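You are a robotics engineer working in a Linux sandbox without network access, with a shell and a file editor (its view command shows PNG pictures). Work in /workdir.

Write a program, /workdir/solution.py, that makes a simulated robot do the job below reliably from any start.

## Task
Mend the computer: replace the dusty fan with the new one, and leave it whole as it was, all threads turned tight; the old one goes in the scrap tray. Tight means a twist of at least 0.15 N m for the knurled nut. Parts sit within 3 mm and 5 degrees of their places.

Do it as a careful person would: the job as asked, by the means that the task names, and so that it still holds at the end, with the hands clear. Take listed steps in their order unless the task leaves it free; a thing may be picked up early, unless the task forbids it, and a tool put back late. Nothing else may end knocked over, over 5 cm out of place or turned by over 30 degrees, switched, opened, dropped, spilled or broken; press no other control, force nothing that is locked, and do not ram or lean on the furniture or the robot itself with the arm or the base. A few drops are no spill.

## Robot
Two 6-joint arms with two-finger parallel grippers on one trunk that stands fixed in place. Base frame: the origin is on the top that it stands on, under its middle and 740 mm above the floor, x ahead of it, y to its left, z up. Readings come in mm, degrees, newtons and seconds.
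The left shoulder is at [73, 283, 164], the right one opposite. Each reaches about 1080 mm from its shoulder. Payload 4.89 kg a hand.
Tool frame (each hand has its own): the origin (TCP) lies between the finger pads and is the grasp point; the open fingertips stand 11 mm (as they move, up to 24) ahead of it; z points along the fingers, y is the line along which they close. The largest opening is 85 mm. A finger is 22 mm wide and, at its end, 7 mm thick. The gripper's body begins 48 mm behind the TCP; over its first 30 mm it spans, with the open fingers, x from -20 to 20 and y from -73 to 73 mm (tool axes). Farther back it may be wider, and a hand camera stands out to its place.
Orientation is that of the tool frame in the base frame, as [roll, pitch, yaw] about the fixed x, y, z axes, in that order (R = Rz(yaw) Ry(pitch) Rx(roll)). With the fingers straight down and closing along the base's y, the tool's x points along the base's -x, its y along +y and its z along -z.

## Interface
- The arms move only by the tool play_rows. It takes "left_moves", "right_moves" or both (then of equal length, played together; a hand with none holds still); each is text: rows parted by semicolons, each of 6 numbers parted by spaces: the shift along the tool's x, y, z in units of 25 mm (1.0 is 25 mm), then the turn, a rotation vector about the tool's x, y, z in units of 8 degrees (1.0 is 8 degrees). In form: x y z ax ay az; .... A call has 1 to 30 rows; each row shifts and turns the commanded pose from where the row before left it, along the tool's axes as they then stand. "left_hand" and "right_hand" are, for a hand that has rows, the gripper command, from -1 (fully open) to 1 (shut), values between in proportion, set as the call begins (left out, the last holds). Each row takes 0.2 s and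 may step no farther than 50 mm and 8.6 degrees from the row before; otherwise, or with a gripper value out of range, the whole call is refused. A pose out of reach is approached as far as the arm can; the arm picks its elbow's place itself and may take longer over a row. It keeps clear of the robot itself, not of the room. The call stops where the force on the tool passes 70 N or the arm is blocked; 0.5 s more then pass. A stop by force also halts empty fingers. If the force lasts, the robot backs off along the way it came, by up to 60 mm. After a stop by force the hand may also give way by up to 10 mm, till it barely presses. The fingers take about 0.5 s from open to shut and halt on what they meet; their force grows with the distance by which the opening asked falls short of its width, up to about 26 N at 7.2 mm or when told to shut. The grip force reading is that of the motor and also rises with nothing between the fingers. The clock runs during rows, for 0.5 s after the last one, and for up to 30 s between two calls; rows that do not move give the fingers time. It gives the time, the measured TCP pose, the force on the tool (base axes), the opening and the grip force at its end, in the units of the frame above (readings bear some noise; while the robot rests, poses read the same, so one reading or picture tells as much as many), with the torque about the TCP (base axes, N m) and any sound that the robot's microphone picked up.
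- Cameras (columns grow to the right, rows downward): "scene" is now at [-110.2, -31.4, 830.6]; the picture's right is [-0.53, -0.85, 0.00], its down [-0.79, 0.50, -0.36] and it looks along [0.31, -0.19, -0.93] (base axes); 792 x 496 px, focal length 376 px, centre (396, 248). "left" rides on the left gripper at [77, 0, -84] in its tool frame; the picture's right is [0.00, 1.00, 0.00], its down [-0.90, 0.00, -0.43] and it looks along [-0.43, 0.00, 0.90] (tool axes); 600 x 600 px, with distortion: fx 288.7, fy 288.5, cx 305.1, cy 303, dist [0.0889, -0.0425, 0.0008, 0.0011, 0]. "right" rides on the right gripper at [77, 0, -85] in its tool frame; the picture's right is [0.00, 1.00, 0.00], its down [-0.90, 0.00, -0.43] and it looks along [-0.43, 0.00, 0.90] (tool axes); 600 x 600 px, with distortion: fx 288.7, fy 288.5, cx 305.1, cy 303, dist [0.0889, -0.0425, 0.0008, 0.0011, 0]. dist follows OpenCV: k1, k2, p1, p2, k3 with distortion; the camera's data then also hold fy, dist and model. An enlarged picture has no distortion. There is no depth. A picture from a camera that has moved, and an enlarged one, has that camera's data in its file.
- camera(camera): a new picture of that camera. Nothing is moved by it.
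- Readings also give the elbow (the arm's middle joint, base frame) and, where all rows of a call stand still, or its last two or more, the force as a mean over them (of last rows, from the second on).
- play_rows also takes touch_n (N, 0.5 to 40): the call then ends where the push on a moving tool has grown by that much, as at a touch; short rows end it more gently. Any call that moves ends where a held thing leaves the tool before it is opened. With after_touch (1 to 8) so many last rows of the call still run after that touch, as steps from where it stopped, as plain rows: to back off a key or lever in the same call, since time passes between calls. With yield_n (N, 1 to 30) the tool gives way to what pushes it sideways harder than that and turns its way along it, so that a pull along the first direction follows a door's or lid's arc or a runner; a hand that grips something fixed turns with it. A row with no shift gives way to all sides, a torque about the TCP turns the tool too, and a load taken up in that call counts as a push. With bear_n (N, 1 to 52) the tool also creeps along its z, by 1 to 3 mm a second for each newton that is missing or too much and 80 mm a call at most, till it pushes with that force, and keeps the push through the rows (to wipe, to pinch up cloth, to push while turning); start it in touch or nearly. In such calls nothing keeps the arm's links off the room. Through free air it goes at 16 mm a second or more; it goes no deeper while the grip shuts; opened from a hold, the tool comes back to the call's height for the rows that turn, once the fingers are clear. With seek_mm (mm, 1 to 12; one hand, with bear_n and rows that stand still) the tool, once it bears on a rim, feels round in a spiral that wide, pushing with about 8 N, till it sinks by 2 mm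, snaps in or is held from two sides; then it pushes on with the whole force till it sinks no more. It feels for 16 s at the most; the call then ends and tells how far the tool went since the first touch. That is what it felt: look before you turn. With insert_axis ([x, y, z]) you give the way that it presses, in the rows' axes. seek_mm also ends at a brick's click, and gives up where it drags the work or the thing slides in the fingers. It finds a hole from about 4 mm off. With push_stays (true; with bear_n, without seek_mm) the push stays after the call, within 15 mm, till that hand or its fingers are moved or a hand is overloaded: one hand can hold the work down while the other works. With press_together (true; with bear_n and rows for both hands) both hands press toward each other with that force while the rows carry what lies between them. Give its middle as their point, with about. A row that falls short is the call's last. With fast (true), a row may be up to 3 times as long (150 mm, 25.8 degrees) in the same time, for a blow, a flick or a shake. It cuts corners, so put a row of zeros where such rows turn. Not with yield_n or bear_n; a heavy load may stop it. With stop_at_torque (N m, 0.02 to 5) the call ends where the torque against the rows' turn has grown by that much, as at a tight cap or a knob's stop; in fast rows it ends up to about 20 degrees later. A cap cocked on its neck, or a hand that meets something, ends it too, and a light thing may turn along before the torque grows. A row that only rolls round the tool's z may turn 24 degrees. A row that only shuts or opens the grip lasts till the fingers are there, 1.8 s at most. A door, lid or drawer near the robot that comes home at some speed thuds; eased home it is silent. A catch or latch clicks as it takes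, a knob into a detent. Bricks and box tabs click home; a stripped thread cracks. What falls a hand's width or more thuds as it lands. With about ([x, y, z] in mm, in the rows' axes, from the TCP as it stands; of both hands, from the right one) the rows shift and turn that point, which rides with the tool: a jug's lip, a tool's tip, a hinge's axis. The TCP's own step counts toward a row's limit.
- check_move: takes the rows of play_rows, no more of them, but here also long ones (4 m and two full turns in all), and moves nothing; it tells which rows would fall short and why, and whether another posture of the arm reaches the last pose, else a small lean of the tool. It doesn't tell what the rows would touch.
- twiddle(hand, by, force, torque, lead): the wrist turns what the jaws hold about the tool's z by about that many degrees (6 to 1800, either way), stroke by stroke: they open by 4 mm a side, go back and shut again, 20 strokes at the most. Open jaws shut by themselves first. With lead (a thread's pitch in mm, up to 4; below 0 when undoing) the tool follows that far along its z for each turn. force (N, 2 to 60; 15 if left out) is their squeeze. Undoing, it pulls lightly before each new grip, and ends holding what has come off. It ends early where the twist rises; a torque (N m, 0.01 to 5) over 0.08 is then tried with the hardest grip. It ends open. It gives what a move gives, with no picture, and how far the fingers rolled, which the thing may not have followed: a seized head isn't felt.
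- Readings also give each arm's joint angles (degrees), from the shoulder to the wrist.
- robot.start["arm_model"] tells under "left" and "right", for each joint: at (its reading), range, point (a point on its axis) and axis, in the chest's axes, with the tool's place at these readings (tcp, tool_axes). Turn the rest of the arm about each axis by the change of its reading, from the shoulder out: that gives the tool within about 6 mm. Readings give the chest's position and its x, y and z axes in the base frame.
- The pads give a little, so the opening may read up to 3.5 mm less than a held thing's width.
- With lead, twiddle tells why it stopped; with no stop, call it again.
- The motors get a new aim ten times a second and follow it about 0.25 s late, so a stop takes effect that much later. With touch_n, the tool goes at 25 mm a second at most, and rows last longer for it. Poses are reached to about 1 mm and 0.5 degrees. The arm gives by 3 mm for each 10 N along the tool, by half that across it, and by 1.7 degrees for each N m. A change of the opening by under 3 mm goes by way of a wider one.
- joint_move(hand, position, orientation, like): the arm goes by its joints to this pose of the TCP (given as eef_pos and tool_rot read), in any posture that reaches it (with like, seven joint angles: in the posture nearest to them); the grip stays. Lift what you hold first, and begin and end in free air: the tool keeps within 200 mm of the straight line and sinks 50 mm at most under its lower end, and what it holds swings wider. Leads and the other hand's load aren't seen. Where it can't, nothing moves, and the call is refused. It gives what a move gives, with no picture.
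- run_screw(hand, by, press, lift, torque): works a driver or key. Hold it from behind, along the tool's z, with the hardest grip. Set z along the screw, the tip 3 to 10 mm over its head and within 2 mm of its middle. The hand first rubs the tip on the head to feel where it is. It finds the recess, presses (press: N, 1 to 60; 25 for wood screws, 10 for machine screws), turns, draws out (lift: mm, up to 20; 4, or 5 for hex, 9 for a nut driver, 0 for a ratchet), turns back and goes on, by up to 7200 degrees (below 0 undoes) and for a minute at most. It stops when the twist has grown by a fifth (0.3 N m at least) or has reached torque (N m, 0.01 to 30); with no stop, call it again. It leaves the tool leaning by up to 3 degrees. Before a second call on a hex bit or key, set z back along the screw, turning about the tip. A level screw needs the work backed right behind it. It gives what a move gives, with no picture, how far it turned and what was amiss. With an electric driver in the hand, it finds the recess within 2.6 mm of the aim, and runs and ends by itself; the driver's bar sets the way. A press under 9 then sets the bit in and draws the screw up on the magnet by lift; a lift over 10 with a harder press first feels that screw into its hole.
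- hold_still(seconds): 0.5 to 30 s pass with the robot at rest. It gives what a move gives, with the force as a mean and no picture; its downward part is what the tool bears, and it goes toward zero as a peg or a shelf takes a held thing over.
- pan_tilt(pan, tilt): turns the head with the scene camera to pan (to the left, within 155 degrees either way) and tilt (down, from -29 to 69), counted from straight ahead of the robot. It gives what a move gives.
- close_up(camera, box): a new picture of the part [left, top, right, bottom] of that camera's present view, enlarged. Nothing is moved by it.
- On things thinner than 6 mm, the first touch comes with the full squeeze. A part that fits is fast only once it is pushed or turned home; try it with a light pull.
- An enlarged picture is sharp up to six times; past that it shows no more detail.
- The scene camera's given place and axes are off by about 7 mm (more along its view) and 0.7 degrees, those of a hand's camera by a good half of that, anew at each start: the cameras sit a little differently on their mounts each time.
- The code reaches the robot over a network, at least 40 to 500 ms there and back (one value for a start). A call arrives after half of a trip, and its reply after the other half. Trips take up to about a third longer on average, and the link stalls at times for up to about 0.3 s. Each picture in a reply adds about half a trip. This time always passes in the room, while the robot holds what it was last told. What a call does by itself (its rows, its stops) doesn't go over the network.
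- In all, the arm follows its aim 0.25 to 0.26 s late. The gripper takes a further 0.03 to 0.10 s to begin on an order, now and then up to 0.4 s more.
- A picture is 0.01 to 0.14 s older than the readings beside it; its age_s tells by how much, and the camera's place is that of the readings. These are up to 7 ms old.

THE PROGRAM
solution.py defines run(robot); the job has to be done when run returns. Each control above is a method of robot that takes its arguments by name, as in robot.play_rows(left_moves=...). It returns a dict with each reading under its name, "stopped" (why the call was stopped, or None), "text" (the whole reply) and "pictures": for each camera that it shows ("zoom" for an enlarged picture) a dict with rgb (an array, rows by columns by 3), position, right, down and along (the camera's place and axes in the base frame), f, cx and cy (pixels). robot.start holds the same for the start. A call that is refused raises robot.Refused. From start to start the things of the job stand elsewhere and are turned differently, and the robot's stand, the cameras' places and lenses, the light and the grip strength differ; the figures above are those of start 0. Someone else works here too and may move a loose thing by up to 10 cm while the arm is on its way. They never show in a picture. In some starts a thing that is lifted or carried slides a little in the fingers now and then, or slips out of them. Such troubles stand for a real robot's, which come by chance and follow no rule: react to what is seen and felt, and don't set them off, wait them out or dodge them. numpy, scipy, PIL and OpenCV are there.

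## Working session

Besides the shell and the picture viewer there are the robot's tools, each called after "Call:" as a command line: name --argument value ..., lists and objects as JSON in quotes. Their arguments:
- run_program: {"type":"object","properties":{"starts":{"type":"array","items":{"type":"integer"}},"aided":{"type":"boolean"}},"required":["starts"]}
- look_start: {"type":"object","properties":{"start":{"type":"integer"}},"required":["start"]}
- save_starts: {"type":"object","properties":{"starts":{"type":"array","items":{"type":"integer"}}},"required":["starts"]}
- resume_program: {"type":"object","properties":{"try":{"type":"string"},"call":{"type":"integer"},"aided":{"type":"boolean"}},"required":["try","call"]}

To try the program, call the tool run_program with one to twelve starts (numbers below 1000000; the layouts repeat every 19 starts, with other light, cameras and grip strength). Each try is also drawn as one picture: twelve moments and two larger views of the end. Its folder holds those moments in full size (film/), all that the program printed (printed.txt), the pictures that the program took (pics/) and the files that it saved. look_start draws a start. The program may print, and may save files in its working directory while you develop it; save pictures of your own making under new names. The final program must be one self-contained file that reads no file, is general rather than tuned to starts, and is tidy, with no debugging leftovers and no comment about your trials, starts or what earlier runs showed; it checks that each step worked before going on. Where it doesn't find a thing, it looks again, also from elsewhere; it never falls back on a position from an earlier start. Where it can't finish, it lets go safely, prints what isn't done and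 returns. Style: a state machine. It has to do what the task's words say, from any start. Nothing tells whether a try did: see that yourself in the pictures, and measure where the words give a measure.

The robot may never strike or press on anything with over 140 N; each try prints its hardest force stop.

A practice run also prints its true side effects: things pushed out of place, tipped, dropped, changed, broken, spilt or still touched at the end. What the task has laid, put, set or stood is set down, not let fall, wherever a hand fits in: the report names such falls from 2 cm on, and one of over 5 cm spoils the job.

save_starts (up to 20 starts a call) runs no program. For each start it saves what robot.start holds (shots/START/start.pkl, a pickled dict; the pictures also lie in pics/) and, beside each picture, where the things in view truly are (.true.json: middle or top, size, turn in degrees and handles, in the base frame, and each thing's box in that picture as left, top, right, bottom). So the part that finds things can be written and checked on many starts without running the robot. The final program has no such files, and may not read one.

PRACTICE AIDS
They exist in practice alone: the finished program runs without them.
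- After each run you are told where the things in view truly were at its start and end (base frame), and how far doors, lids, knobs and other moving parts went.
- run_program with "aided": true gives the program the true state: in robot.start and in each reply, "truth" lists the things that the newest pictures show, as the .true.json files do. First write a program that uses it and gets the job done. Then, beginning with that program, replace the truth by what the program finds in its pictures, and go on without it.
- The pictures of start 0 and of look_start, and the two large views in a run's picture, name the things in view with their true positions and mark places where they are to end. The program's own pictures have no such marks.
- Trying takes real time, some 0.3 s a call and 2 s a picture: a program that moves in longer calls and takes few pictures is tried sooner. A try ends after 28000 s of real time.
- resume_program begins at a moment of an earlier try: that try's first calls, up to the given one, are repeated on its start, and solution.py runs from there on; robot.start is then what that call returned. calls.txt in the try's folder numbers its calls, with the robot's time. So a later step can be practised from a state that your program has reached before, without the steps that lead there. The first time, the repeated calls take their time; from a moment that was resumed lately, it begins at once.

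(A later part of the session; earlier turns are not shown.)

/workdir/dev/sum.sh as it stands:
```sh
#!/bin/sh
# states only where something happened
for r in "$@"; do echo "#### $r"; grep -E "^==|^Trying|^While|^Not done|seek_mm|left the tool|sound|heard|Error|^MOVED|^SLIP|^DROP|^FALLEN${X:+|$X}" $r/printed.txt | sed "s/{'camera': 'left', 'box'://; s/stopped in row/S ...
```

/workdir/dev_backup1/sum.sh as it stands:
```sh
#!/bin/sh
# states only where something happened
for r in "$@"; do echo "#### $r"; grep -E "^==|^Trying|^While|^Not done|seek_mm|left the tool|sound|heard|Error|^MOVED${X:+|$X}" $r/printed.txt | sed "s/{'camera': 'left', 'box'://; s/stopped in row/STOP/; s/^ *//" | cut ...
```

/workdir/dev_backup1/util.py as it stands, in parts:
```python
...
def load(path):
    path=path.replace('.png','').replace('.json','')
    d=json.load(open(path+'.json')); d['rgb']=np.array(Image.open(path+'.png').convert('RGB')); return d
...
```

Call:
run_program --starts '[104,105,106,107,108,109,110,111,112,113,114,115]' --aided true

```text
start 104: the program ran to its end; ended at 518 s after 352 calls; force stops 0; side effects: none; picture: runs/023_start104/film.png
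truly, at the start (base frame, mm): fan middle [246.0, -76.0, 18.0], turned 154.0 degrees; air duct middle [246.0, 132.0, 46.0], turned -90.0 degrees; knurled nut middle [246.0, 100.0, 60.0], turned -90.0 degrees; dusty fan middle [246.0, 160.0, 43.0], turned -90.0 degrees; scrap tray top [266.0, -231.0, 4.0], turned -90.0 degrees; computer leaflet middle [606.0, 515.0, 133.0], turned -90.0 degrees; balance pan middle [920.0, 622.0, 153.0], turned 0.0 degrees; vice jaw middle [840.0, 200.0, 130.0], slid to -0.0 (shut 0.0, open 80.0); lab balance tare button middle [980.0, 501.0, 121.0], slid to -0.0 (shut 0.0, open 2.0); red patch lead middle [370.0, 530.0, 2.0]; lab balance side door middle [1021.0, 620.0, 252.0], slid to 0.0 (shut 0.0, open 108.0); scrap tray middle [266.0, -231.0, 13.0], turned -90.0 degrees; repair board middle [299.0, 70.0, 5.0], turned -90.0 degrees; yellow patch lead middle [370.0, 594.0, 2.0]; vice screw bar middle [840.0, 125.0, 106.0], turned to 0.0 degrees (shut 0.0, open 200.0)
truly, at the end (base frame, mm): fan middle [244.0, 161.0, 43.0], turned -91.0 degrees; air duct middle [243.0, 135.0, 46.0], turned -91.0 degrees; knurled nut middle [243.0, 102.0, 60.0], turned 126.0 degrees; dusty fan middle [266.0, -230.0, 12.0], turned -150.0 degrees; scrap tray top [266.0, -231.0, 4.0], turned -90.0 degrees; computer leaflet middle [606.0, 515.0, 133.0], turned -90.0 degrees; red patch lead middle [370.0, 530.0, 2.0]; yellow patch lead middle [370.0, 594.0, 2.0]
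truly, parts that move: vice jaw slides from 0 (shut) to 80 (open) mm: -0 at the start, -0 to -0 on the way, -0 at the end; lab balance tare button slides from 0 (shut) to 2 (open) mm: -0 at the start, -0 to -0 on the way, -0 at the end; lab balance side door slides from 0 (shut) to 108 (open) mm: 0 at the start, 0 to 0 on the way, 0 at the end; vice screw bar turns from 0 (shut) to 200 (open) degrees: 0 at the start, 0 to 0 on the way, 0 at the end

start 105: the program ran to its end; ended at 486 s after 342 calls; force stops 0; side effects: none; picture: runs/023_start105/film.png
truly, at the start (base frame, mm): fan middle [273.0, -14.0, 18.0], turned -41.0 degrees; air duct middle [196.0, 132.0, 46.0], turned -90.0 degrees; knurled nut middle [196.0, 100.0, 60.0], turned -90.0 degrees; dusty fan middle [196.0, 160.0, 43.0], turned -90.0 degrees; scrap tray top [159.0, -236.0, 4.0], turned -98.0 degrees; computer leaflet middle [549.0, 523.0, 133.0], turned -91.0 degrees; balance pan middle [870.0, 621.0, 153.0], turned 0.0 degrees; lab balance tare button middle [930.0, 501.0, 121.0], slid to -0.0 (shut 0.0, open 2.0); vice jaw middle [790.0, 199.0, 130.0], slid to -0.0 (shut 0.0, open 80.0); lab balance side door middle [972.0, 620.0, 252.0], slid to 0.0 (shut 0.0, open 108.0); vice screw bar middle [790.0, 125.0, 106.0], turned to 0.0 degrees (shut 0.0, open 200.0); red patch lead middle [320.0, 530.0, 2.0]
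truly, at the end (base frame, mm): fan middle [194.0, 163.0, 43.0], turned -93.0 degrees; air duct middle [194.0, 135.0, 46.0], turned -93.0 degrees; knurled nut middle [191.0, 103.0, 60.0], turned 117.0 degrees; dusty fan middle [157.0, -241.0, 12.0], turned -159.0 degrees; scrap tray top [159.0, -236.0, 4.0], turned -98.0 degrees; computer leaflet middle [549.0, 523.0, 133.0], turned -91.0 degrees; red patch lead middle [320.0, 530.0, 2.0]; yellow patch lead middle [320.0, 594.0, 2.0]
truly, parts that move: lab balance tare button slides from 0 (shut) to 2 (open) mm: -0 at the start, -0 to -0 on the way, -0 at the end; vice jaw slides from 0 (shut) to 80 (open) mm: -0 at the start, -0 to -0 on the way, -0 at the end; lab balance side door slides from 0 (shut) to 108 (open) mm: 0 at the start, 0 to 0 on the way, 0 at the end; vice screw bar turns from 0 (shut) to 200 (open) degrees: 0 at the start, 0 to 0 on the way, 0 at the end

start 106: the program ran to its end; ended at 568 s after 376 calls; force stops 0; side effects: none; picture: runs/023_start106/film.png
truly, at the start (base frame, mm): fan middle [278.0, -78.0, 18.0], turned -85.0 degrees; air duct middle [196.0, 132.0, 46.0], turned -90.0 degrees; knurled nut middle [196.0, 100.0, 60.0], turned -90.0 degrees; dusty fan middle [196.0, 160.0, 43.0], turned -90.0 degrees; scrap tray top [152.0, -229.0, 4.0], turned -83.0 degrees; computer leaflet middle [556.0, 515.0, 133.0], turned -90.0 degrees; vice jaw middle [790.0, 199.0, 130.0], slid to -0.0 (shut 0.0, open 80.0); vice screw bar middle [790.0, 125.0, 106.0], turned to 0.0 degrees (shut 0.0, open 200.0); balance pan middle [870.0, 621.0, 153.0], turned 0.0 degrees; lab balance tare button middle [930.0, 501.0, 121.0], slid to -0.0 (shut 0.0,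 open 2.0); red patch lead middle [320.0, 530.0, 2.0]; lab balance side door middle [972.0, 620.0, 252.0], slid to 0.0 (shut 0.0, open 108.0); yellow patch lead middle [320.0, 594.0, 2.0]
truly, at the end (base frame, mm): fan middle [195.0, 162.0, 43.0], turned -91.0 degrees; air duct middle [195.0, 134.0, 46.0], turned -92.0 degrees; knurled nut middle [194.0, 102.0, 60.0], turned 124.0 degrees; dusty fan middle [151.0, -229.0, 12.0], turned -143.0 degrees; scrap tray top [152.0, -229.0, 4.0], turned -83.0 degrees; computer leaflet middle [556.0, 515.0, 133.0], turned -90.0 degrees; red patch lead middle [320.0, 530.0, 2.0]; yellow patch lead middle [320.0, 594.0, 2.0]
truly, parts that move: vice jaw slides from 0 (shut) to 80 (open) mm: -0 at the start, -0 to -0 on the way, -0 at the end; vice screw bar turns from 0 (shut) to 200 (open) degrees: 0 at the start, 0 to 0 on the way, 0 at the end; lab balance tare button slides from 0 (shut) to 2 (open) mm: -0 at the start, -0 to -0 on the way, -0 at the end; lab balance side door slides from 0 (shut) to 108 (open) mm: 0 at the start, 0 to 0 on the way, 0 at the end

start 107: the program ran to its end; ended at 458 s after 341 calls; force stops 0; side effects: none; picture: runs/023_start107/film.png
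truly, at the start (base frame, mm): fan middle [149.0, -105.0, 18.0], turned -129.0 degrees; air duct middle [196.0, 132.0, 46.0], turned -90.0 degrees; knurled nut middle [196.0, 100.0, 60.0], turned -90.0 degrees; dusty fan middle [196.0, 160.0, 43.0], turned -90.0 degrees; scrap tray top [165.0, -240.0, 4.0], turned -102.0 degrees; computer leaflet middle [556.0, 515.0, 133.0], turned -90.0 degrees; vice jaw middle [790.0, 200.0, 130.0], slid to -0.0 (shut 0.0, open 80.0); vice screw bar middle [790.0, 125.0, 106.0], turned to 0.0 degrees (shut 0.0, open 200.0); red patch lead middle [320.0, 530.0, 2.0]; yellow patch lead middle [320.0, 594.0, 2.0]
truly, at the end (base frame, mm): fan middle [195.0, 163.0, 43.0], turned -92.0 degrees; air duct middle [194.0, 136.0, 46.0], turned -92.0 degrees; knurled nut middle [192.0, 104.0, 60.0], turned 122.0 degrees; dusty fan middle [165.0, -239.0, 12.0], turned -162.0 degrees; scrap tray top [165.0, -240.0, 4.0], turned -102.0 degrees; computer leaflet middle [556.0, 515.0, 133.0], turned -90.0 degrees; red patch lead middle [320.0, 530.0, 2.0]; yellow patch lead middle [320.0, 594.0, 2.0]
truly, parts that move: vice jaw slides from 0 (shut) to 80 (open) mm: -0 at the start, -0 to -0 on the way, -0 at the end; vice screw bar turns from 0 (shut) to 200 (open) degrees: 0 at the start, 0 to 0 on the way, 0 at the end

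start 108: the program ran to its end; ended at 532 s after 353 calls; force stops 0; side effects: none; picture: runs/023_start108/film.png
truly, at the start (base frame, mm): fan middle [113.0, -72.0, 18.0], turned 62.0 degrees; air duct middle [146.0, 132.0, 46.0], turned -90.0 degrees; knurled nut middle [146.0, 100.0, 60.0], turned -90.0 degrees; dusty fan middle [146.0, 160.0, 43.0], turned -90.0 degrees; scrap tray top [134.0, -227.0, 4.0], turned -97.0 degrees; computer leaflet middle [500.0, 514.0, 133.0], turned -91.0 degrees; vice screw bar middle [740.0, 125.0, 106.0], turned to 0.0 degrees (shut 0.0, open 200.0); balance pan middle [820.0, 621.0, 153.0], turned 0.0 degrees; vice jaw middle [740.0, 199.0, 130.0], slid to -0.0 (shut 0.0, open 80.0); red patch lead middle [270.0, 530.0, 2.0]; yellow patch lead middle [270.0, 594.0, 2.0]; lab balance tare button middle [880.0, 501.0, 121.0], slid to -0.0 (shut 0.0, open 2.0)
truly, at the end (base frame, mm): fan middle [145.0, 164.0, 43.0], turned -92.0 degrees; air duct middle [143.0, 136.0, 46.0], turned -92.0 degrees; knurled nut middle [143.0, 103.0, 60.0], turned 56.0 degrees; dusty fan middle [134.0, -228.0, 12.0], turned -157.0 degrees; scrap tray top [134.0, -227.0, 4.0], turned -97.0 degrees; computer leaflet middle [500.0, 514.0, 133.0], turned -91.0 degrees; red patch lead middle [270.0, 530.0, 2.0]
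truly, parts that move: vice screw bar turns from 0 (shut) to 200 (open) degrees: 0 at the start, 0 to 0 on the way, 0 at the end; vice jaw slides from 0 (shut) to 80 (open) mm: -0 at the start, -0 to -0 on the way, -0 at the end; lab balance tare button slides from 0 (shut) to 2 (open) mm: -0 at the start, -0 to -0 on the way, -0 at the end

start 109: the program ran to its end; ended at 472 s after 341 calls; force stops 0; side effects: none; picture: runs/023_start109/film.png
truly, at the start (base frame, mm): fan middle [137.0, -23.0, 18.0], turned -135.0 degrees; air duct middle [196.0, 132.0, 46.0], turned -90.0 degrees; knurled nut middle [196.0, 100.0, 60.0], turned -90.0 degrees; dusty fan middle [196.0, 160.0, 43.0], turned -90.0 degrees; scrap tray top [177.0, -232.0, 4.0], turned -87.0 degrees; computer leaflet middle [546.0, 525.0, 133.0], turned -90.0 degrees; vice jaw middle [790.0, 199.0, 130.0], slid to -0.0 (shut 0.0, open 80.0); vice screw bar middle [790.0, 125.0, 106.0], turned to 0.0 degrees (shut 0.0, open 200.0); red patch lead middle [320.0, 530.0, 2.0]; yellow patch lead middle [320.0, 594.0, 2.0]; repair board middle [249.0, 70.0, 5.0], turned -90.0 degrees
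truly, at the end (base frame, mm): fan middle [195.0, 162.0, 43.0], turned -92.0 degrees; air duct middle [195.0, 134.0, 46.0], turned -92.0 degrees; knurled nut middle [194.0, 102.0, 60.0], turned 120.0 degrees; dusty fan middle [178.0, -233.0, 12.0], turned -147.0 degrees; scrap tray top [177.0, -232.0, 4.0], turned -87.0 degrees; computer leaflet middle [546.0, 525.0, 133.0], turned -90.0 degrees; red patch lead middle [320.0, 530.0, 2.0]; yellow patch lead middle [320.0, 594.0, 2.0]
truly, parts that move: vice jaw slides from 0 (shut) to 80 (open) mm: -0 at the start, -0 to -0 on the way, -0 at the end; vice screw bar turns from 0 (shut) to 200 (open) degrees: 0 at the start, 0 to 0 on the way, 0 at the end

start 110: the program ran to its end; ended at 480 s after 330 calls; force stops 0; side effects: none; picture: runs/023_start110/film.png
truly, at the start (base frame, mm): fan middle [198.0, -185.0, 18.0], turned -5.0 degrees; air duct middle [196.0, 32.0, 46.0], turned -90.0 degrees; knurled nut middle [196.0, 0.0, 60.0], turned -90.0 degrees; dusty fan middle [196.0, 60.0, 43.0], turned -90.0 degrees; vice jaw middle [790.0, 100.0, 130.0], slid to -0.0 (shut 0.0, open 80.0); vice screw bar middle [790.0, 25.0, 106.0], turned to 0.0 degrees (shut 0.0, open 200.0)
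truly, at the end (base frame, mm): fan middle [196.0, 61.0, 43.0], turned -91.0 degrees; air duct middle [195.0, 33.0, 46.0], turned -91.0 degrees; knurled nut middle [194.0, 1.0, 60.0], turned 115.0 degrees; dusty fan middle [219.0, -334.0, 12.0], turned -174.0 degrees; scrap tray top [219.0, -334.0, 4.0], turned -84.0 degrees; computer leaflet middle [553.0, 424.0, 133.0], turned -90.0 degrees; red patch lead middle [320.0, 430.0, 2.0]; yellow patch lead middle [320.0, 494.0, 2.0]; black patch lead middle [320.0, 558.0, 2.0]
truly, parts that move: vice jaw slides from 0 (shut) to 80 (open) mm: -0 at the start, -0 to -0 on the way, -0 at the end; vice screw bar turns from 0 (shut) to 200 (open) degrees: 0 at the start, 0 to 0 on the way, 0 at the end

start 111: the program ran to its end; ended at 587 s after 345 calls; force stops 0; side effects: none; picture: runs/023_start111/film.png
truly, at the start (base frame, mm): fan middle [156.0, -7.0, 18.0], turned 144.0 degrees; air duct middle [196.0, 132.0, 46.0], turned -90.0 degrees; knurled nut middle [196.0, 100.0, 60.0], turned -90.0 degrees; dusty fan middle [196.0, 160.0, 43.0], turned -90.0 degrees; scrap tray top [192.0, -232.0, 4.0], turned -93.0 degrees; computer leaflet middle [556.0, 515.0, 133.0], turned -90.0 degrees; balance pan middle [870.0, 621.0, 153.0], turned 0.0 degrees; lab balance tare button middle [930.0, 501.0, 121.0], slid to -0.0 (shut 0.0, open 2.0); vice screw bar middle [790.0, 125.0, 106.0], turned to 0.0 degrees (shut 0.0, open 200.0); vice jaw middle [790.0, 199.0, 130.0], slid to -0.0 (shut 0.0, open 80.0); lab balance side door middle [972.0, 620.0, 252.0], slid to 0.0 (shut 0.0, open 108.0); red patch lead middle [320.0, 530.0, 2.0]; yellow patch lead middle [320.0, 594.0, 2.0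]; black patch lead middle [320.0, 658.0, 2.0]
truly, at the end (base frame, mm): fan middle [194.0, 162.0, 43.0], turned -92.0 degrees; air duct middle [193.0, 135.0, 46.0], turned -92.0 degrees; knurled nut middle [192.0, 102.0, 60.0], turned 121.0 degrees; dusty fan middle [191.0, -231.0, 12.0], turned -153.0 degrees; scrap tray top [192.0, -232.0, 4.0], turned -93.0 degrees; computer leaflet middle [556.0, 515.0, 133.0], turned -90.0 degrees; red patch lead middle [320.0, 530.0, 2.0]; yellow patch lead middle [320.0, 594.0, 2.0]
truly, parts that move: lab balance tare button slides from 0 (shut) to 2 (open) mm: -0 at the start, -0 to -0 on the way, -0 at the end; vice screw bar turns from 0 (shut) to 200 (open) degrees: 0 at the start, 0 to 0 on the way, 0 at the end; vice jaw slides from 0 (shut) to 80 (open) mm: -0 at the start, -0 to -0 on the way, -0 at the end; lab balance side door slides from 0 (shut) to 108 (open) mm: 0 at the start, 0 to 0 on the way, 0 at the end

start 112: the program ran to its end; ended at 445 s after 370 calls; force stops 0; side effects: none; picture: runs/023_start112/film.png
truly, at the start (base frame, mm): fan middle [70.0, -147.0, 8.0], turned 64.0 degrees; air duct middle [196.0, 32.0, 46.0], turned -90.0 degrees; knurled nut middle [196.0, 0.0, 60.0], turned -90.0 degrees; dusty fan middle [196.0, 60.0, 43.0], turned -90.0 degrees; vice jaw middle [790.0, 100.0, 130.0], slid to -0.0 (shut 0.0, open 80.0); repair board middle [249.0, -30.0, 5.0], turned -90.0 degrees; vice screw bar middle [790.0, 25.0, 106.0], turned to 0.0 degrees (shut 0.0, open 200.0); class computer middle [214.0, 30.0, 37.0], turned -90.0 degrees; computer leaflet middle [556.0, 415.0, 133.0], turned -90.0 degrees
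truly, at the end (base frame, mm): fan middle [195.0, 60.0, 43.0], turned -91.0 degrees; air duct middle [195.0, 32.0, 46.0], turned -91.0 degrees; knurled nut middle [195.0, 1.0, 60.0], turned 113.0 degrees; dusty fan middle [165.0, -328.0, 12.0], turned -147.0 degrees; scrap tray top [165.0, -330.0, 4.0], turned -87.0 degrees; computer leaflet middle [556.0, 415.0, 133.0], turned -90.0 degrees; red patch lead middle [320.0, 430.0, 2.0]; yellow patch lead middle [320.0, 494.0, 2.0]; black patch lead middle [320.0, 558.0, 2.0]
truly, parts that move: vice jaw slides from 0 (shut) to 80 (open) mm: -0 at the start, -0 to -0 on the way, -0 at the end; vice screw bar turns from 0 (shut) to 200 (open) degrees: 0 at the start, 0 to 0 on the way, 0 at the end

start 113: the program ran to its end; ended at 525 s after 317 calls; force stops 0; side effects: none; picture: runs/023_start113/film.png
truly, at the start (base frame, mm): fan middle [175.0, -98.0, 18.0], turned -97.0 degrees; air duct middle [196.0, 132.0, 46.0], turned -90.0 degrees; knurled nut middle [196.0, 100.0, 60.0], turned -90.0 degrees; dusty fan middle [196.0, 160.0, 43.0], turned -90.0 degrees; scrap tray top [191.0, -234.0, 4.0], turned -77.0 degrees; vice jaw middle [790.0, 200.0, 130.0], slid to -0.0 (shut 0.0, open 80.0); computer leaflet middle [556.0, 515.0, 133.0], turned -90.0 degrees; vice screw bar middle [790.0, 125.0, 106.0], turned to 0.0 degrees (shut 0.0, open 200.0); balance pan middle [870.0, 622.0, 153.0], turned 0.0 degrees; lab balance side door middle [971.0, 620.0, 252.0], slid to 0.0 (shut 0.0, open 108.0)
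truly, at the end (base frame, mm): fan middle [194.0, 163.0, 43.0], turned -92.0 degrees; air duct middle [194.0, 137.0, 46.0], turned -92.0 degrees; knurled nut middle [192.0, 104.0, 60.0], turned 124.0 degrees; dusty fan middle [190.0, -235.0, 12.0], turned -137.0 degrees; scrap tray top [191.0, -234.0, 4.0], turned -77.0 degrees; computer leaflet middle [556.0, 515.0, 133.0], turned -90.0 degrees; red patch lead middle [320.0, 530.0, 2.0]; yellow patch lead middle [320.0, 594.0, 2.0]
truly, parts that move: vice jaw slides from 0 (shut) to 80 (open) mm: -0 at the start, -0 to -0 on the way, -0 at the end; vice screw bar turns from 0 (shut) to 200 (open) degrees: 0 at the start, 0 to 0 on the way, 0 at the end; lab balance side door slides from 0 (shut) to 108 (open) mm: 0 at the start, 0 to 0 on the way, 0 at the end

start 114: the program ran to its end; ended at 535 s after 352 calls; force stops 0; side effects: none; picture: runs/023_start114/film.png
truly, at the start (base frame, mm): fan middle [217.0, -42.0, 18.0], turned -42.0 degrees; air duct middle [146.0, 132.0, 46.0], turned -90.0 degrees; knurled nut middle [146.0, 100.0, 60.0], turned -90.0 degrees; dusty fan middle [146.0, 160.0, 43.0], turned -90.0 degrees; scrap tray top [176.0, -221.0, 4.0], turned -94.0 degrees; computer leaflet middle [506.0, 515.0, 133.0], turned -90.0 degrees; vice screw bar middle [740.0, 125.0, 106.0], turned to 0.0 degrees (shut 0.0, open 200.0); red patch lead middle [270.0, 530.0, 2.0]; vice jaw middle [740.0, 200.0, 130.0], slid to -0.0 (shut 0.0, open 80.0); yellow patch lead middle [270.0, 594.0, 2.0]; black patch lead middle [270.0, 658.0, 2.0]; balance pan middle [820.0, 622.0, 153.0], turned 0.0 degrees
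truly, at the end (base frame, mm): fan middle [145.0, 161.0, 43.0], turned -91.0 degrees; air duct middle [144.0, 134.0, 46.0], turned -91.0 degrees; knurled nut middle [143.0, 101.0, 60.0], turned 112.0 degrees; dusty fan middle [175.0, -224.0, 12.0], turned -154.0 degrees; scrap tray top [176.0, -221.0, 4.0], turned -94.0 degrees; computer leaflet middle [506.0, 515.0, 133.0], turned -90.0 degrees; red patch lead middle [270.0, 530.0, 2.0]
truly, parts that move: vice screw bar turns from 0 (shut) to 200 (open) degrees: 0 at the start, 0 to 0 on the way, 0 at the end; vice jaw slides from 0 (shut) to 80 (open) mm: -0 at the start, -0 to -0 on the way, -0 at the end

start 115: the program ran to its end; ended at 580 s after 327 calls; force stops 0; side effects: none; picture: runs/023_start115/film.png
truly, at the start (base frame, mm): fan middle [204.0, -62.0, 18.0], turned -9.0 degrees; air duct middle [196.0, 82.0, 46.0], turned -90.0 degrees; knurled nut middle [196.0, 50.0, 60.0], turned -90.0 degrees; dusty fan middle [196.0, 110.0, 43.0], turned -90.0 degrees; computer leaflet middle [556.0, 465.0, 133.0], turned -90.0 degrees; vice jaw middle [790.0, 149.0, 130.0], slid to -0.0 (shut 0.0, open 80.0); vice screw bar middle [790.0, 75.0, 106.0], turned to 0.0 degrees (shut 0.0, open 200.0)
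truly, at the end (base frame, mm): fan middle [196.0, 113.0, 43.0], turned -92.0 degrees; air duct middle [195.0, 85.0, 46.0], turned -93.0 degrees; knurled nut middle [193.0, 53.0, 60.0], turned 115.0 degrees; dusty fan middle [170.0, -278.0, 12.0], turned -143.0 degrees; scrap tray top [171.0, -279.0, 4.0], turned -83.0 degrees; computer leaflet middle [556.0, 465.0, 133.0], turned -90.0 degrees; red patch lead middle [320.0, 480.0, 2.0]; yellow patch lead middle [320.0, 544.0, 2.0]; black patch lead middle [320.0, 608.0, 2.0]
truly, parts that move: vice jaw slides from 0 (shut) to 80 (open) mm: -0 at the start, -0 to -0 on the way, -0 at the end; vice screw bar turns from 0 (shut) to 200 (open) degrees: 0 at the start, 0 to 0 on the way, 0 at the end
```

```bash
cd /workdir; W=170 dev/sum.sh runs/023_start*; for r in runs/023_start*; do grep -c "The fan is replaced" $r/printed.txt; done | xargs
```

```text
#### runs/023_start104
#### runs/023_start105
#### runs/023_start106
STOW_DUCT: #100 t=181 rows23  -> [444.6, 15.5, 56.0] [-179.9, 0.2, -91.7] F[0.4, 0.0, -0.4] Tz-0.01 gap 0.0 j6 121 ['STOP 23 (left hand): the held thing left the tool; the commanded
STOW_DUCT: SLIP duct top at [112.5 253.3  -6.4] held 9.8 s {}
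STOW_DUCT: Trying to put the duct aside: the duct has slipped out of the fingers.
STOW_DUCT: FALLEN duct [439.9  17.5  14.1] yaw -92.5 tilt 0.3 | true ([440.0, 17.0, 7.0], -92.0, 0) [110.9 248.7 -46. ] 16s
SCRAP_FAN: #141 t=260 rows30  -> [164.2, -89.1, 59.7] [179.6, -0.1, -125.5] F[-0.3, 0.2, 0.0] Tz0.04 gap 0.0 j6 118 ['STOP 23 (left hand): the held thing left the tool; the commande
SCRAP_FAN: SLIP dusty fan top at [223.9 -24.4  -2.3] held 8.8 s {}
SCRAP_FAN: Trying to put the dusty fan in the scrap tray: the dusty fan has slipped out of the fingers.
SCRAP_FAN: FALLEN dusty fan [172.  -24.5  24.6] yaw -27.0 tilt 0.3 | true ([172.0, -25.0, 18.0], -117.0, 0) [159.9 -18.3 -35.2] 12s
FIT_FAN: #201 t=359 rows3 {'bear_n': 8, 'seek_mm': 4} -> [195.4, 161.8, 59.5] [179.9, 0.0, -91.1] F[-0.1, -0.5, -0.5] Tz-0.02 gap 49.9 j6 124 ['the left tool went since the first 
#### runs/023_start107
#### runs/023_start108
#### runs/023_start109
FIT_FAN: #155 t=248 rows3 {'bear_n': 8, 'seek_mm': 4} -> [195.0, 162.1, 57.8] [178.9, -1.3, -91.7] F[-0.2, -1.1, -0.1] Tz-0.03 gap 50.1 j6 122 ['the left tool went since the first
#### runs/023_start110
#### runs/023_start111
FIT_DUCT: #199 t=381 rows3 {'bear_n': 8, 'seek_mm': 4} -> [194.2, 133.4, 65.3] [-179.2, -1.5, -91.0] F[0.2, 0.4, -0.5] Tz-0.01 gap 56.8 j6 128 ['the left tool went since the first 
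#### runs/023_start112
SCRAP_FAN: Trying to put the dusty fan in the scrap tray: no place to look from is in reach.
SCRAP_FAN: While letting go: a pose is out of reach.
SCRAP_FAN: Trying to put the dusty fan in the scrap tray: no place to look from is in reach.
SCRAP_FAN: Trying to put the dusty fan in the scrap tray: a pose is out of reach.
#### runs/023_start113
#### runs/023_start114
FIT_NUT: #217 t=359 rows22  -> [311.7, 122.9, 64.7] [179.8, 0.2, 98.9] F[-0.3, 0.9, -0.6] Tz-0.01 gap 0.2 j6 -52 ['STOP 11 (left hand): the held thing left the tool; the commanded
FIT_NUT: SLIP nut top at [  8.9 166.8  -2.4] held 4.4 s {}
FIT_NUT: Trying to set the nut on its stud: the nut has slipped out of the fingers.
FIT_NUT: FALLEN nut [368.2 133.3  14. ] yaw 0.2 tilt 1.8 | true ([369.0, 133.0, 7.0], 144.0, 0) [ -1.3 224.1 -46.5] 4s
#### runs/023_start115
1 1 1 1 1 1 1 1 1 1 1 1
```

```bash
cd /workdir; awk '/== SCRAP_FAN/{f=1} f' runs/023_start112/printed.txt | head -150 | cut -c1-170 | uniq -c | head -120
```

```text
      1 == SCRAP_FAN after call 102 t=170
      1       check: left hand would fall short: row 4 (row 4: the arm would meet the other arm; short by 18.0 mm and 0.0 degrees; 
      1       check: left hand would fall short: row 4 (row 4: the arm would meet the other arm; short by 9.0 mm and 2.0 degrees; n
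      1       check: left hand would fall short: row 5 (row 5: the arm would meet the other arm; short by 11.0 mm and 5.0 degrees; 
      1       check: left hand would fall short: row 6 (row 6: the arm would meet the other arm; short by 13.0 mm and 8.0 degrees; 
      1       check: left hand would fall short: row 4 (row 4: the arm would meet the other arm; short by 30.0 mm and 11.0 degrees;
      1       check: left hand would fall short: row 4 (row 4: the arm would meet the other arm; short by 55.0 mm and 6.0 degrees; 
      1       check: left hand would fall short: row 4 (row 4: the arm would meet the other arm; short by 18.0 mm and 0.0 degrees; 
      1       check: left hand would fall short: row 4 (row 4: the arm would meet the other arm; short by 40.0 mm and 0.0 degrees; 
      1       check: left hand would fall short: row 4 (row 4: the arm would meet the other arm; short by 31.0 mm and 7.0 degrees; 
      1       #103 t=177 rows25  -> [153.2, -308.1, 133.6] [179.8, -0.3, 90.0] F[0.8, -0.3, 0.4] Tz0.02 gap 71.7 j6 -18 
      1       #104 close_up {'camera': 'left', 'box': [149, 159, 432, 442]}
      1     see scrap tray NO: [ 157.  -337.8   25.4] yaw -86.3 tilt 0.0 share 0.28 n 109 | true [165.0, -330.0, 13.0] -87.0 tilt 0
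      1     see scrap tray NO: [ 165.6 -324.9   26.4] yaw -86.2 tilt 0.0 share 0.53 n 104 | true [165.0, -330.0, 13.0] -87.0 tilt 0
      1     see scrap tray ok: [ 165.8 -329.5   26.6] yaw -86.4 tilt 0.0 share 0.91 n 102 | true [165.0, -330.0, 13.0] -87.0 tilt 0
      1       #105 t=181 rows14  -> [195.3, 32.4, 146.3] [-180.0, 0.1, 89.7] F[0.1, -0.9, -1.1] Tz0.00 gap 71.7 j6 -39 
      1       #106 close_up {'camera': 'left', 'box': [123, 36, 536, 449]}
      1     see computer ok: [195.7  32.8  53. ] yaw -90.2 tilt 0.0 share 0.98 n 318 | true [213.0, 30.0, 37.0] -90.0 tilt 0
      1       #107 t=183 rows4 {'left_hand': -0.5529411764705883} -> [196.1, 61.2, 106.3] [-180.0, 0.1, 89.7] F[-0.1, 0.6, 0.8] Tz0.01 gap 66.1 j6 -42 
      1       #108 t=185 rows7 {'touch_n': 6} -> [197.0, 61.4, 73.8] [-180.0, 0.1, 89.7] F[0.7, -0.6, 0.1] Tz0.03 gap 66.1 j6 -42 
      1       #109 close_up {'camera': 'left', 'box': [174, 220, 409, 455]}
      1     see dusty fan ok: [195.9  60.3  49.7] yaw -90.3 tilt 0.0 share 0.98 n 180 | true [196.0, 60.0, 43.0] -90.0 tilt 0
      1       #110 t=186 rows2  -> [196.3, 60.6, 73.7] [-180.0, 0.0, 89.7] F[0.0, -0.3, 0.2] Tz-0.02 gap 66.1 j6 -42 
      1       #111 t=187 rows2  -> [195.2, 60.6, 72.4] [-180.0, 0.0, 89.7] F[0.1, 0.5, 0.4] Tz0.02 gap 66.1 j6 -41 
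      1       #112 t=188 rows2  -> [196.4, 60.5, 72.5] [-180.0, 0.1, 89.7] F[0.6, -0.1, -0.3] Tz-0.01 gap 66.1 j6 -42 
      1       #113 t=190 rows7 {'touch_n': 6} -> [196.9, 60.2, 58.5] [-180.0, 0.0, 89.7] F[0.9, 0.4, 0.6] Tz-0.02 gap 66.1 j6 -42 
      1       #114 close_up {'camera': 'left', 'box': [158, 220, 422, 485]}
      1     see dusty fan ok: [195.6  60.5  49.5] yaw -90.2 tilt 0.0 share 0.99 n 180 | true [196.0, 60.0, 43.0] -90.0 tilt 0
      1       #115 t=191 rows2  -> [195.5, 60.3, 58.7] [-180.0, 0.1, 89.7] F[0.2, -0.4, -0.3] Tz0.03 gap 66.1 j6 -41 
      1       #116 t=192 rows3 {'left_hand': 1.0} -> [195.5, 60.2, 58.8] [-180.0, 0.1, 89.7] F[-1.0, -0.2, -1.0] Tz-0.01 gap 49.9 j6 -41 
      1       #117 t=194 rows5 {'touch_n': 12} -> [195.7, 60.9, 72.7] [179.9, 0.1, 89.7] F[0.6, -0.1, -0.9] Tz0.03 gap 49.9 j6 -42 
      1       #118 t=200 rows30  -> [165.7, -313.9, 57.1] [-179.7, 0.0, 35.3] F[0.0, -0.4, -0.1] Tz-0.04 gap 49.9 j6 -73 
      1       #119 t=201 rows2  -> [164.7, -328.0, 58.0] [-179.8, 0.1, 33.3] F[-0.2, -1.0, -0.2] Tz-0.01 gap 49.9 j6 -75 
      1       #120 close_up {'camera': 'left', 'box': [142, 149, 470, 476]}
      1     see dusty fan ok: [ 164.4 -328.    48.5] yaw -146.6 tilt 0.4 share 0.99 n 147 held [  -0.2    0.1   -9.5   -0.5   -0.1 -179.9] | true [165.0, -328.0, 42.0] -147.0 til
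      1     see scrap tray ok: [ 164.4 -329.7   26. ] yaw -86.5 tilt 0.0 share 0.75 n 73 | true [165.0, -330.0, 13.0] -87.0 tilt 0
      1       #121 t=203 rows4 {'touch_n': 6} -> [164.9, -328.6, 42.1] [-179.8, 0.1, 33.3] F[0.0, -0.9, -0.1] Tz-0.02 gap 49.9 j6 -75 
      1       #122 t=205 rows13 {'touch_n': 4} -> [165.0, -328.9, 27.9] [-179.9, 0.1, 33.3] F[-0.6, -0.5, -0.3] Tz0.00 gap 49.9 j6 -75 ['stopped in row 9 (left hand): the force o
      1       #123 t=206 rows7 {'touch_n': 4} -> [164.3, -328.3, 27.9] [-179.9, 0.1, 33.3] F[0.4, 0.2, 0.3] Tz0.02 gap 49.9 j6 -75 ['stopped in row 3 (left hand): the force on th
      1       #124 t=208 rows3 {'left_hand': -0.45882352941176463} -> [164.3, -328.3, 27.8] [-179.8, 0.1, 33.3] F[-0.3, -0.4, -0.2] Tz0.00 gap 62.1 j6 -75 
      1       check: left hand would fall short: row 1, 2 (row 1: the arm would meet the other arm; short by 10.0 mm and 0.0 degree
      1       check: left hand would fall short: row 1, 3, 4, 5 (row 1: the arm would meet the other arm; short by 10.0 mm and 0.0 
      1       check: left hand would fall short: row 1, 3 (row 1: the arm would meet the other arm; short by 10.0 mm and 0.0 degree
      1       check: left hand would fall short: row 1, 2 (row 1: the arm would meet the other arm; short by 10.0 mm and 0.0 degree
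      1       check: left hand would fall short: row 1, 2, 3, 4 (row 1: the arm would meet the other arm; short by 10.0 mm and 0.0 
      1       check: left hand would fall short: row 1, 3, 4, 5, 6 (row 1: the arm would meet the other arm; short by 10.0 mm and 0
      1       check: left hand would fall short: row 1, 3, 4, 5, 6, 7 (row 1: the arm would meet the other arm; short by 10.0 mm an
      1       check: left hand would fall short: row 1 (row 1: the arm would meet the other arm; short by 10.0 mm and 0.0 degrees; 
      1       check: left hand would fall short: row 1, 2, 3, 4, 5 (row 1: the arm would meet the other arm; short by 10.0 mm and 0
      2       check: left hand would fall short: row 1 (row 1: the arm would meet the other arm; short by 10.0 mm and 0.0 degrees; 
      1       check: left hand would fall short: row 1, 4 (row 1: the arm would meet the other arm; short by 10.0 mm and 0.0 degree
      1       check: left hand would fall short: row 1, 2, 3, 4, 5, 6 (row 1: the arm would meet the other arm; short by 10.0 mm an
      1       check: left hand would fall short: row 1, 2, 3, 4, 5, 6, 7 (row 1: the arm would meet the other arm; short by 10.0 mm
      1 Trying to put the dusty fan in the scrap tray: no place to look from is in reach.
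      1       #125 t=210 rows3 {'left_hand': -0.7435294117647058} -> [164.4, -328.3, 27.8] [-179.8, 0.1, 33.3] F[0.9, -0.4, 0.9] Tz-0.02 gap 74.8 j6 -75 
      1       #126 t=211 rows5  -> [164.6, -328.3, 53.4] [-179.9, 0.1, 33.3] F[-0.2, 0.2, -0.2] Tz-0.01 gap 74.8 j6 -75 ['left hand out of reach, approached as far as the arm can
      1 While letting go: a pose is out of reach.
      1       #127 t=213 rows3 {'left_hand': -1.0} -> [164.6, -328.3, 53.3] [-179.9, 0.1, 33.3] F[0.7, 0.6, -0.1] Tz0.01 gap 84.9 j6 -75 
      1       #128 t=213 rows4  -> [164.6, -328.3, 53.4] [-179.9, 0.1, 33.3] F[-0.4, -0.8, 0.3] Tz0.05 gap 84.9 j6 -75 ['left hand out of reach, approached as far as the arm can:
      1 While letting go: a pose is out of reach.
      1       #129 t=214 rows3 {'left_hand': -1.0} -> [164.6, -328.3, 53.3] [-179.9, 0.1, 33.3] F[0.0, 1.1, -0.1] Tz-0.03 gap 84.9 j6 -75 
      1       #130 t=215 rows4  -> [164.6, -328.3, 53.3] [-179.9, 0.1, 33.3] F[0.3, 0.1, 0.9] Tz0.03 gap 84.9 j6 -75 ['left hand out of reach, approached as far as the arm can: r
      1 While letting go: a pose is out of reach.
      1 == SCRAP_FAN after call 130 t=215
      1       check: left hand would fall short: row 1, 2 (row 1: the arm would meet the other arm; short by 16.0 mm and 0.0 degree
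      1       check: left hand would fall short: row 1, 3, 4, 5 (row 1: the arm would meet the other arm; short by 16.0 mm and 0.0 
      1       check: left hand would fall short: row 1 (row 1: the arm would meet the other arm; short by 16.0 mm and 0.0 degrees; 
      1       check: left hand would fall short: row 1, 2 (row 1: the arm would meet the other arm; short by 16.0 mm and 0.0 degree
      1       check: left hand would fall short: row 1, 3, 4 (row 1: the arm would meet the other arm; short by 16.0 mm and 0.0 deg
      1       check: left hand would fall short: row 1, 3, 4, 5, 6 (row 1: the arm would meet the other arm; short by 16.0 mm and 0
      1       check: left hand would fall short: row 1, 3, 4, 5, 6, 7 (row 1: the arm would meet the other arm; short by 16.0 mm an
      1       check: left hand would fall short: row 1 (row 1: the arm would meet the other arm; short by 16.0 mm and 0.0 degrees; 
      1       check: left hand would fall short: row 1, 2, 3, 4, 5 (row 1: the arm would meet the other arm; short by 16.0 mm and 0
      2       check: left hand would fall short: row 1 (row 1: the arm would meet the other arm; short by 16.0 mm and 0.0 degrees; 
      1       check: left hand would fall short: row 1, 4 (row 1: the arm would meet the other arm; short by 16.0 mm and 0.0 degree
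      1       check: left hand would fall short: row 1, 2, 3, 4, 5, 6 (row 1: the arm would meet the other arm; short by 16.0 mm an
      1       check: left hand would fall short: row 1, 2, 3, 4, 5, 6, 7 (row 1: the arm would meet the other arm; short by 16.0 mm
      1 Trying to put the dusty fan in the scrap tray: no place to look from is in reach.
      1       #131 t=217 rows3 {'left_hand': -1.0} -> [164.6, -328.3, 53.4] [-179.9, 0.1, 33.3] F[0.2, 0.4, 0.7] Tz-0.05 gap 84.9 j6 -75 
      1       #132 t=219 rows4  -> [164.5, -328.4, 69.4] [-179.9, 0.1, 33.3] F[0.7, -0.6, 0.6] Tz0.02 gap 84.9 j6 -75 
      1       #133 t=220 rows3 {'left_hand': -1.0} -> [164.5, -328.4, 69.3] [-179.9, 0.1, 33.3] F[0.5, -0.4, 0.3] Tz-0.01 gap 84.9 j6 -75 
      1 == SCRAP_FAN after call 133 t=220
      1       check: left hand would fall short: row 2 (row 2: the arm would meet the other arm; short by 37.0 mm and 0.0 degrees; 
      1       check: left hand would fall short: row 3, 4, 5 (row 3: the arm would meet the robot's body; short by 7.0 mm and 26.0 
      1       #134 t=222 rows10  -> [164.0, -329.0, 86.2] [-179.9, 0.1, 59.0] F[1.0, -0.1, -0.3] Tz0.02 gap 84.9 j6 -49 ['left hand out of reach, approached as far as the arm can
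      1 Trying to put the dusty fan in the scrap tray: a pose is out of reach.
      1       #135 t=223 rows3 {'left_hand': -1.0} -> [164.0, -328.9, 86.1] [-179.9, 0.1, 58.9] F[0.2, -0.6, -1.1] Tz-0.02 gap 84.9 j6 -49 
      1       #136 t=224 rows3  -> [164.0, -328.9, 86.1] [-179.9, 0.1, 58.9] F[0.7, 0.0, 0.6] Tz-0.01 gap 84.9 j6 -49 
      1       #137 t=225 rows3 {'left_hand': -1.0} -> [164.0, -329.0, 86.1] [-179.9, 0.1, 58.9] F[-0.2, 0.2, 0.2] Tz-0.01 gap 84.9 j6 -49 
      1 == SCRAP_FAN after call 137 t=225
      1       #138 t=226 rows3  -> [164.2, -329.2, 87.0] [-179.9, 0.1, 58.9] F[-0.1, 0.6, 0.7] Tz0.01 gap 84.9 j6 -49 ['left hand out of reach, approached as far as the arm can: 
      1 Trying to put the dusty fan in the scrap tray: a pose is out of reach.
      1       #139 t=228 rows3 {'left_hand': -1.0} -> [164.2, -329.1, 87.0] [-179.9, 0.1, 58.9] F[0.3, -0.7, -0.4] Tz-0.01 gap 84.9 j6 -49 
      1       #140 t=229 rows3  -> [164.2, -329.2, 87.0] [-179.9, 0.1, 58.9] F[0.2, -1.5, 0.9] Tz-0.01 gap 84.9 j6 -49 
      1       #141 t=230 rows3 {'left_hand': -1.0} -> [164.2, -329.2, 87.0] [-179.9, 0.1, 58.9] F[-1.0, -0.6, 1.0] Tz0.00 gap 84.9 j6 -49 
      1 == SCRAP_FAN after call 141 t=230
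      1       check: left hand would fall short: row 2 (row 2: the arm would meet the other arm; short by 18.0 mm and 0.0 degrees; 
      1       check: left hand would fall short: row 2, 3, 4 (row 2: the arm would meet the other arm; short by 7.0 mm and 40.0 deg
      1       check: left hand would fall short: row 2 (row 2: the arm would meet the other arm; short by 19.0 mm and 31.0 degrees;
      1       #142 t=232 rows4  -> [164.0, -329.7, 106.7] [179.8, 0.0, 45.4] F[0.2, -0.2, -1.3] Tz0.05 gap 84.9 j6 -63 
      1       #143 close_up {'camera': 'left', 'box': [89, 35, 504, 450]}
      1     see scrap tray ok: [ 164.3 -329.4   23.5] yaw -86.4 tilt 0.0 share 0.97 n 99 | true [165.0, -330.0, 13.0] -87.0 tilt 0
      1       #144 t=233 rows3  -> [164.3, -327.9, 82.2] [179.9, -0.1, 45.4] F[0.8, 0.3, 0.8] Tz-0.01 gap 84.9 j6 -63 
      1       #145 close_up {'camera': 'left', 'box': [182, 165, 438, 421]}
      1     see dusty fan ok: [ 164.5 -328.3   18.7] yaw -146.7 tilt 0.0 share 1.00 n 180 | true [165.0, -328.0, 12.0] -147.0 tilt 0
      1 == FIT_FAN after call 145 t=233
      1       #146 t=237 rows15  -> [195.1, 31.5, 149.9] [179.8, 0.0, 45.4] F[0.5, 0.2, -1.3] Tz0.00 gap 84.9 j6 -83 
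      1       #147 close_up {'camera': 'left', 'box': [80, 0, 540, 460]}
      1     see computer ok: [195.3  32.8  52.9] yaw -90.2 tilt 0.0 share 0.95 n 396 | true [213.0, 30.0, 37.0] -90.0 tilt 0
      1       #148 t=240 rows11  -> [60.9, -157.9, 77.7] [179.9, -0.1, 45.4] F[0.2, -0.8, -0.2] Tz-0.01 gap 84.9 j6 -58 
      1       #149 close_up {'camera': 'left', 'box': [145, 152, 420, 427]}
      1     see new fan NO: [  62.6 -155.8   20. ] yaw -25.3 tilt 0.0 share 0.22 n 180 | true [70.0, -147.0, 8.0] 64.0 tilt 0
      1     see new fan ok: [  70.1 -146.6   14.3] yaw -25.7 tilt 0.0 share 1.00 n 180 | true [70.0, -147.0, 8.0] 64.0 tilt 0
      1       #150 t=242 rows5 {'left_hand': -0.5529411764705883} -> [70.7, -146.5, 70.6] [179.9, 0.0, 64.5] F[-0.2, -0.8, 0.4] Tz0.04 gap 66.0 j6 -40 
      1       #151 t=244 rows7 {'touch_n': 6} -> [71.9, -146.7, 36.3] [179.9, 0.0, 64.5] F[-0.9, -0.1, 0.1] Tz-0.06 gap 66.0 j6 -40 
      1       #152 close_up {'camera': 'left', 'box': [171, 219, 409, 457]}
      1     see new fan ok: [  70.3 -146.5   14.5] yaw 64.3 tilt 0.0 share 0.98 n 180 | true [70.0, -147.0, 8.0] 64.0 tilt 0
      1       #153 t=245 rows2  -> [70.8, -146.6, 37.3] [179.9, 0.0, 64.5] F[-0.4, -0.4, 0.5] Tz-0.01 gap 66.0 j6 -40 
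      1       #154 t=247 rows7 {'touch_n': 6} -> [70.9, -146.6, 24.3] [179.9, 0.0, 64.5] F[-0.8, 0.5, -0.3] Tz0.01 gap 66.0 j6 -40 
      1       #155 close_up {'camera': 'left', 'box': [160, 220, 422, 482]}
```

```bash
cd /workdir; python3 - <<'E'
import pickle,numpy as np
s=pickle.load(open('shots/0/start.pkl','rb'))
for side in ('left','right'):
    m=s['arm_model'][side]
    for k in m: print(side,k,np.round(np.array(m[k],float),1).tolist())
E
cat dev/reach.py | head -60; ls runs/023_start112/film
```

```text
left at [-5.4, -13.2, 0.0, 114.6, 101.4, 90.0, -5.4]
left range [[-170.0, 170.0], [-95.0, 112.0], [0.0, 0.0], [2.0, 164.0], [-66.0, 273.0], [-170.0, 170.0], [-175.0, 175.0]]
left point [[60.0, 420.0, 0.0], [73.0, 282.6, 0.0], [73.0, 282.6, 0.0], [-35.7, 403.9, 413.9], [346.9, 440.2, 336.4], [358.9, 313.7, 336.4], [458.5, 323.2, 236.4]]
left axis [[0.0, 0.0, -1.0], [-0.1, 1.0, 0.0], [0.0, 0.0, 0.0], [-0.1, 1.0, 0.0], [0.1, -1.0, 0.0], [1.0, 0.1, 0.0], [-0.0, -0.0, 1.0]]
left slides [0.0, 0.0, 0.0, 0.0, 0.0, 0.0, 0.0]
left tcp [458.5, 323.2, 94.4]
left tool_axes [[-1.0, 0.0, -0.0], [0.0, 1.0, 0.0], [0.0, 0.0, -1.0]]
right at [23.0, 14.5, 0.0, 71.7, 86.2, 90.0, 23.1]
right range [[-170.0, 170.0], [-95.0, 112.0], [0.0, 0.0], [2.0, 164.0], [-66.0, 273.0], [-170.0, 170.0], [-175.0, 175.0]]
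right point [[60.0, -420.0, 0.0], [6.0, -293.0, 0.0], [6.0, -293.0, 0.0], [155.4, -371.8, 411.4], [515.3, -218.6, 437.4], [465.6, -101.8, 437.4], [557.6, -62.6, 337.4]]
right axis [[0.0, 0.0, 1.0], [-0.4, 0.9, 0.0], [0.0, 0.0, 0.0], [-0.4, 0.9, 0.0], [0.4, -0.9, 0.0], [-0.9, -0.4, 0.0], [-0.0, 0.0, -1.0]]
right slides [0.0, 0.0, 0.0, 0.0, 0.0, 0.0, 0.0]
right tcp [557.6, -62.6, 195.3]
right tool_axes [[-1.0, 0.0, 0.0], [0.0, 1.0, 0.0], [-0.0, 0.0, -1.0]]
import re,sys
cur=None
for l in open(sys.argv[1]):
    if re.match(r'^\(-?\d+, -?\d+',l): print(); print(l.strip().ljust(14),end=' ')
    m=re.match(r'^\s+\((-?\d+), .(.*)',l)
    if m:
        t=m.group(2)
        if 'every row' in t: s='ok'
        else:
            r=re.search(r'short: row ([\d, ]+) \(row \d+: ([^;]*); short by ([\d.]+)',t)
            s='%s:%s:%d'%(r.group(1).replace(', ',''),'body' if 'body' in r.group(2) else 'arm' if 'other arm' in r.group(2) else 'self' if 'itself' in r.group(2) else r.group(2)[:10],float(r.group(3))) if r else t[:20]
        print((m.group(1)+'='+s).ljust(16),end='')
print()
00_0s.png
01_17s.png
02_41s.png
03_66s.png
04_89s.png
05_116s.png
06_154s.png
07_191s.png
08_237s.png
09_296s.png
10_369s.png
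11_445s.png
```

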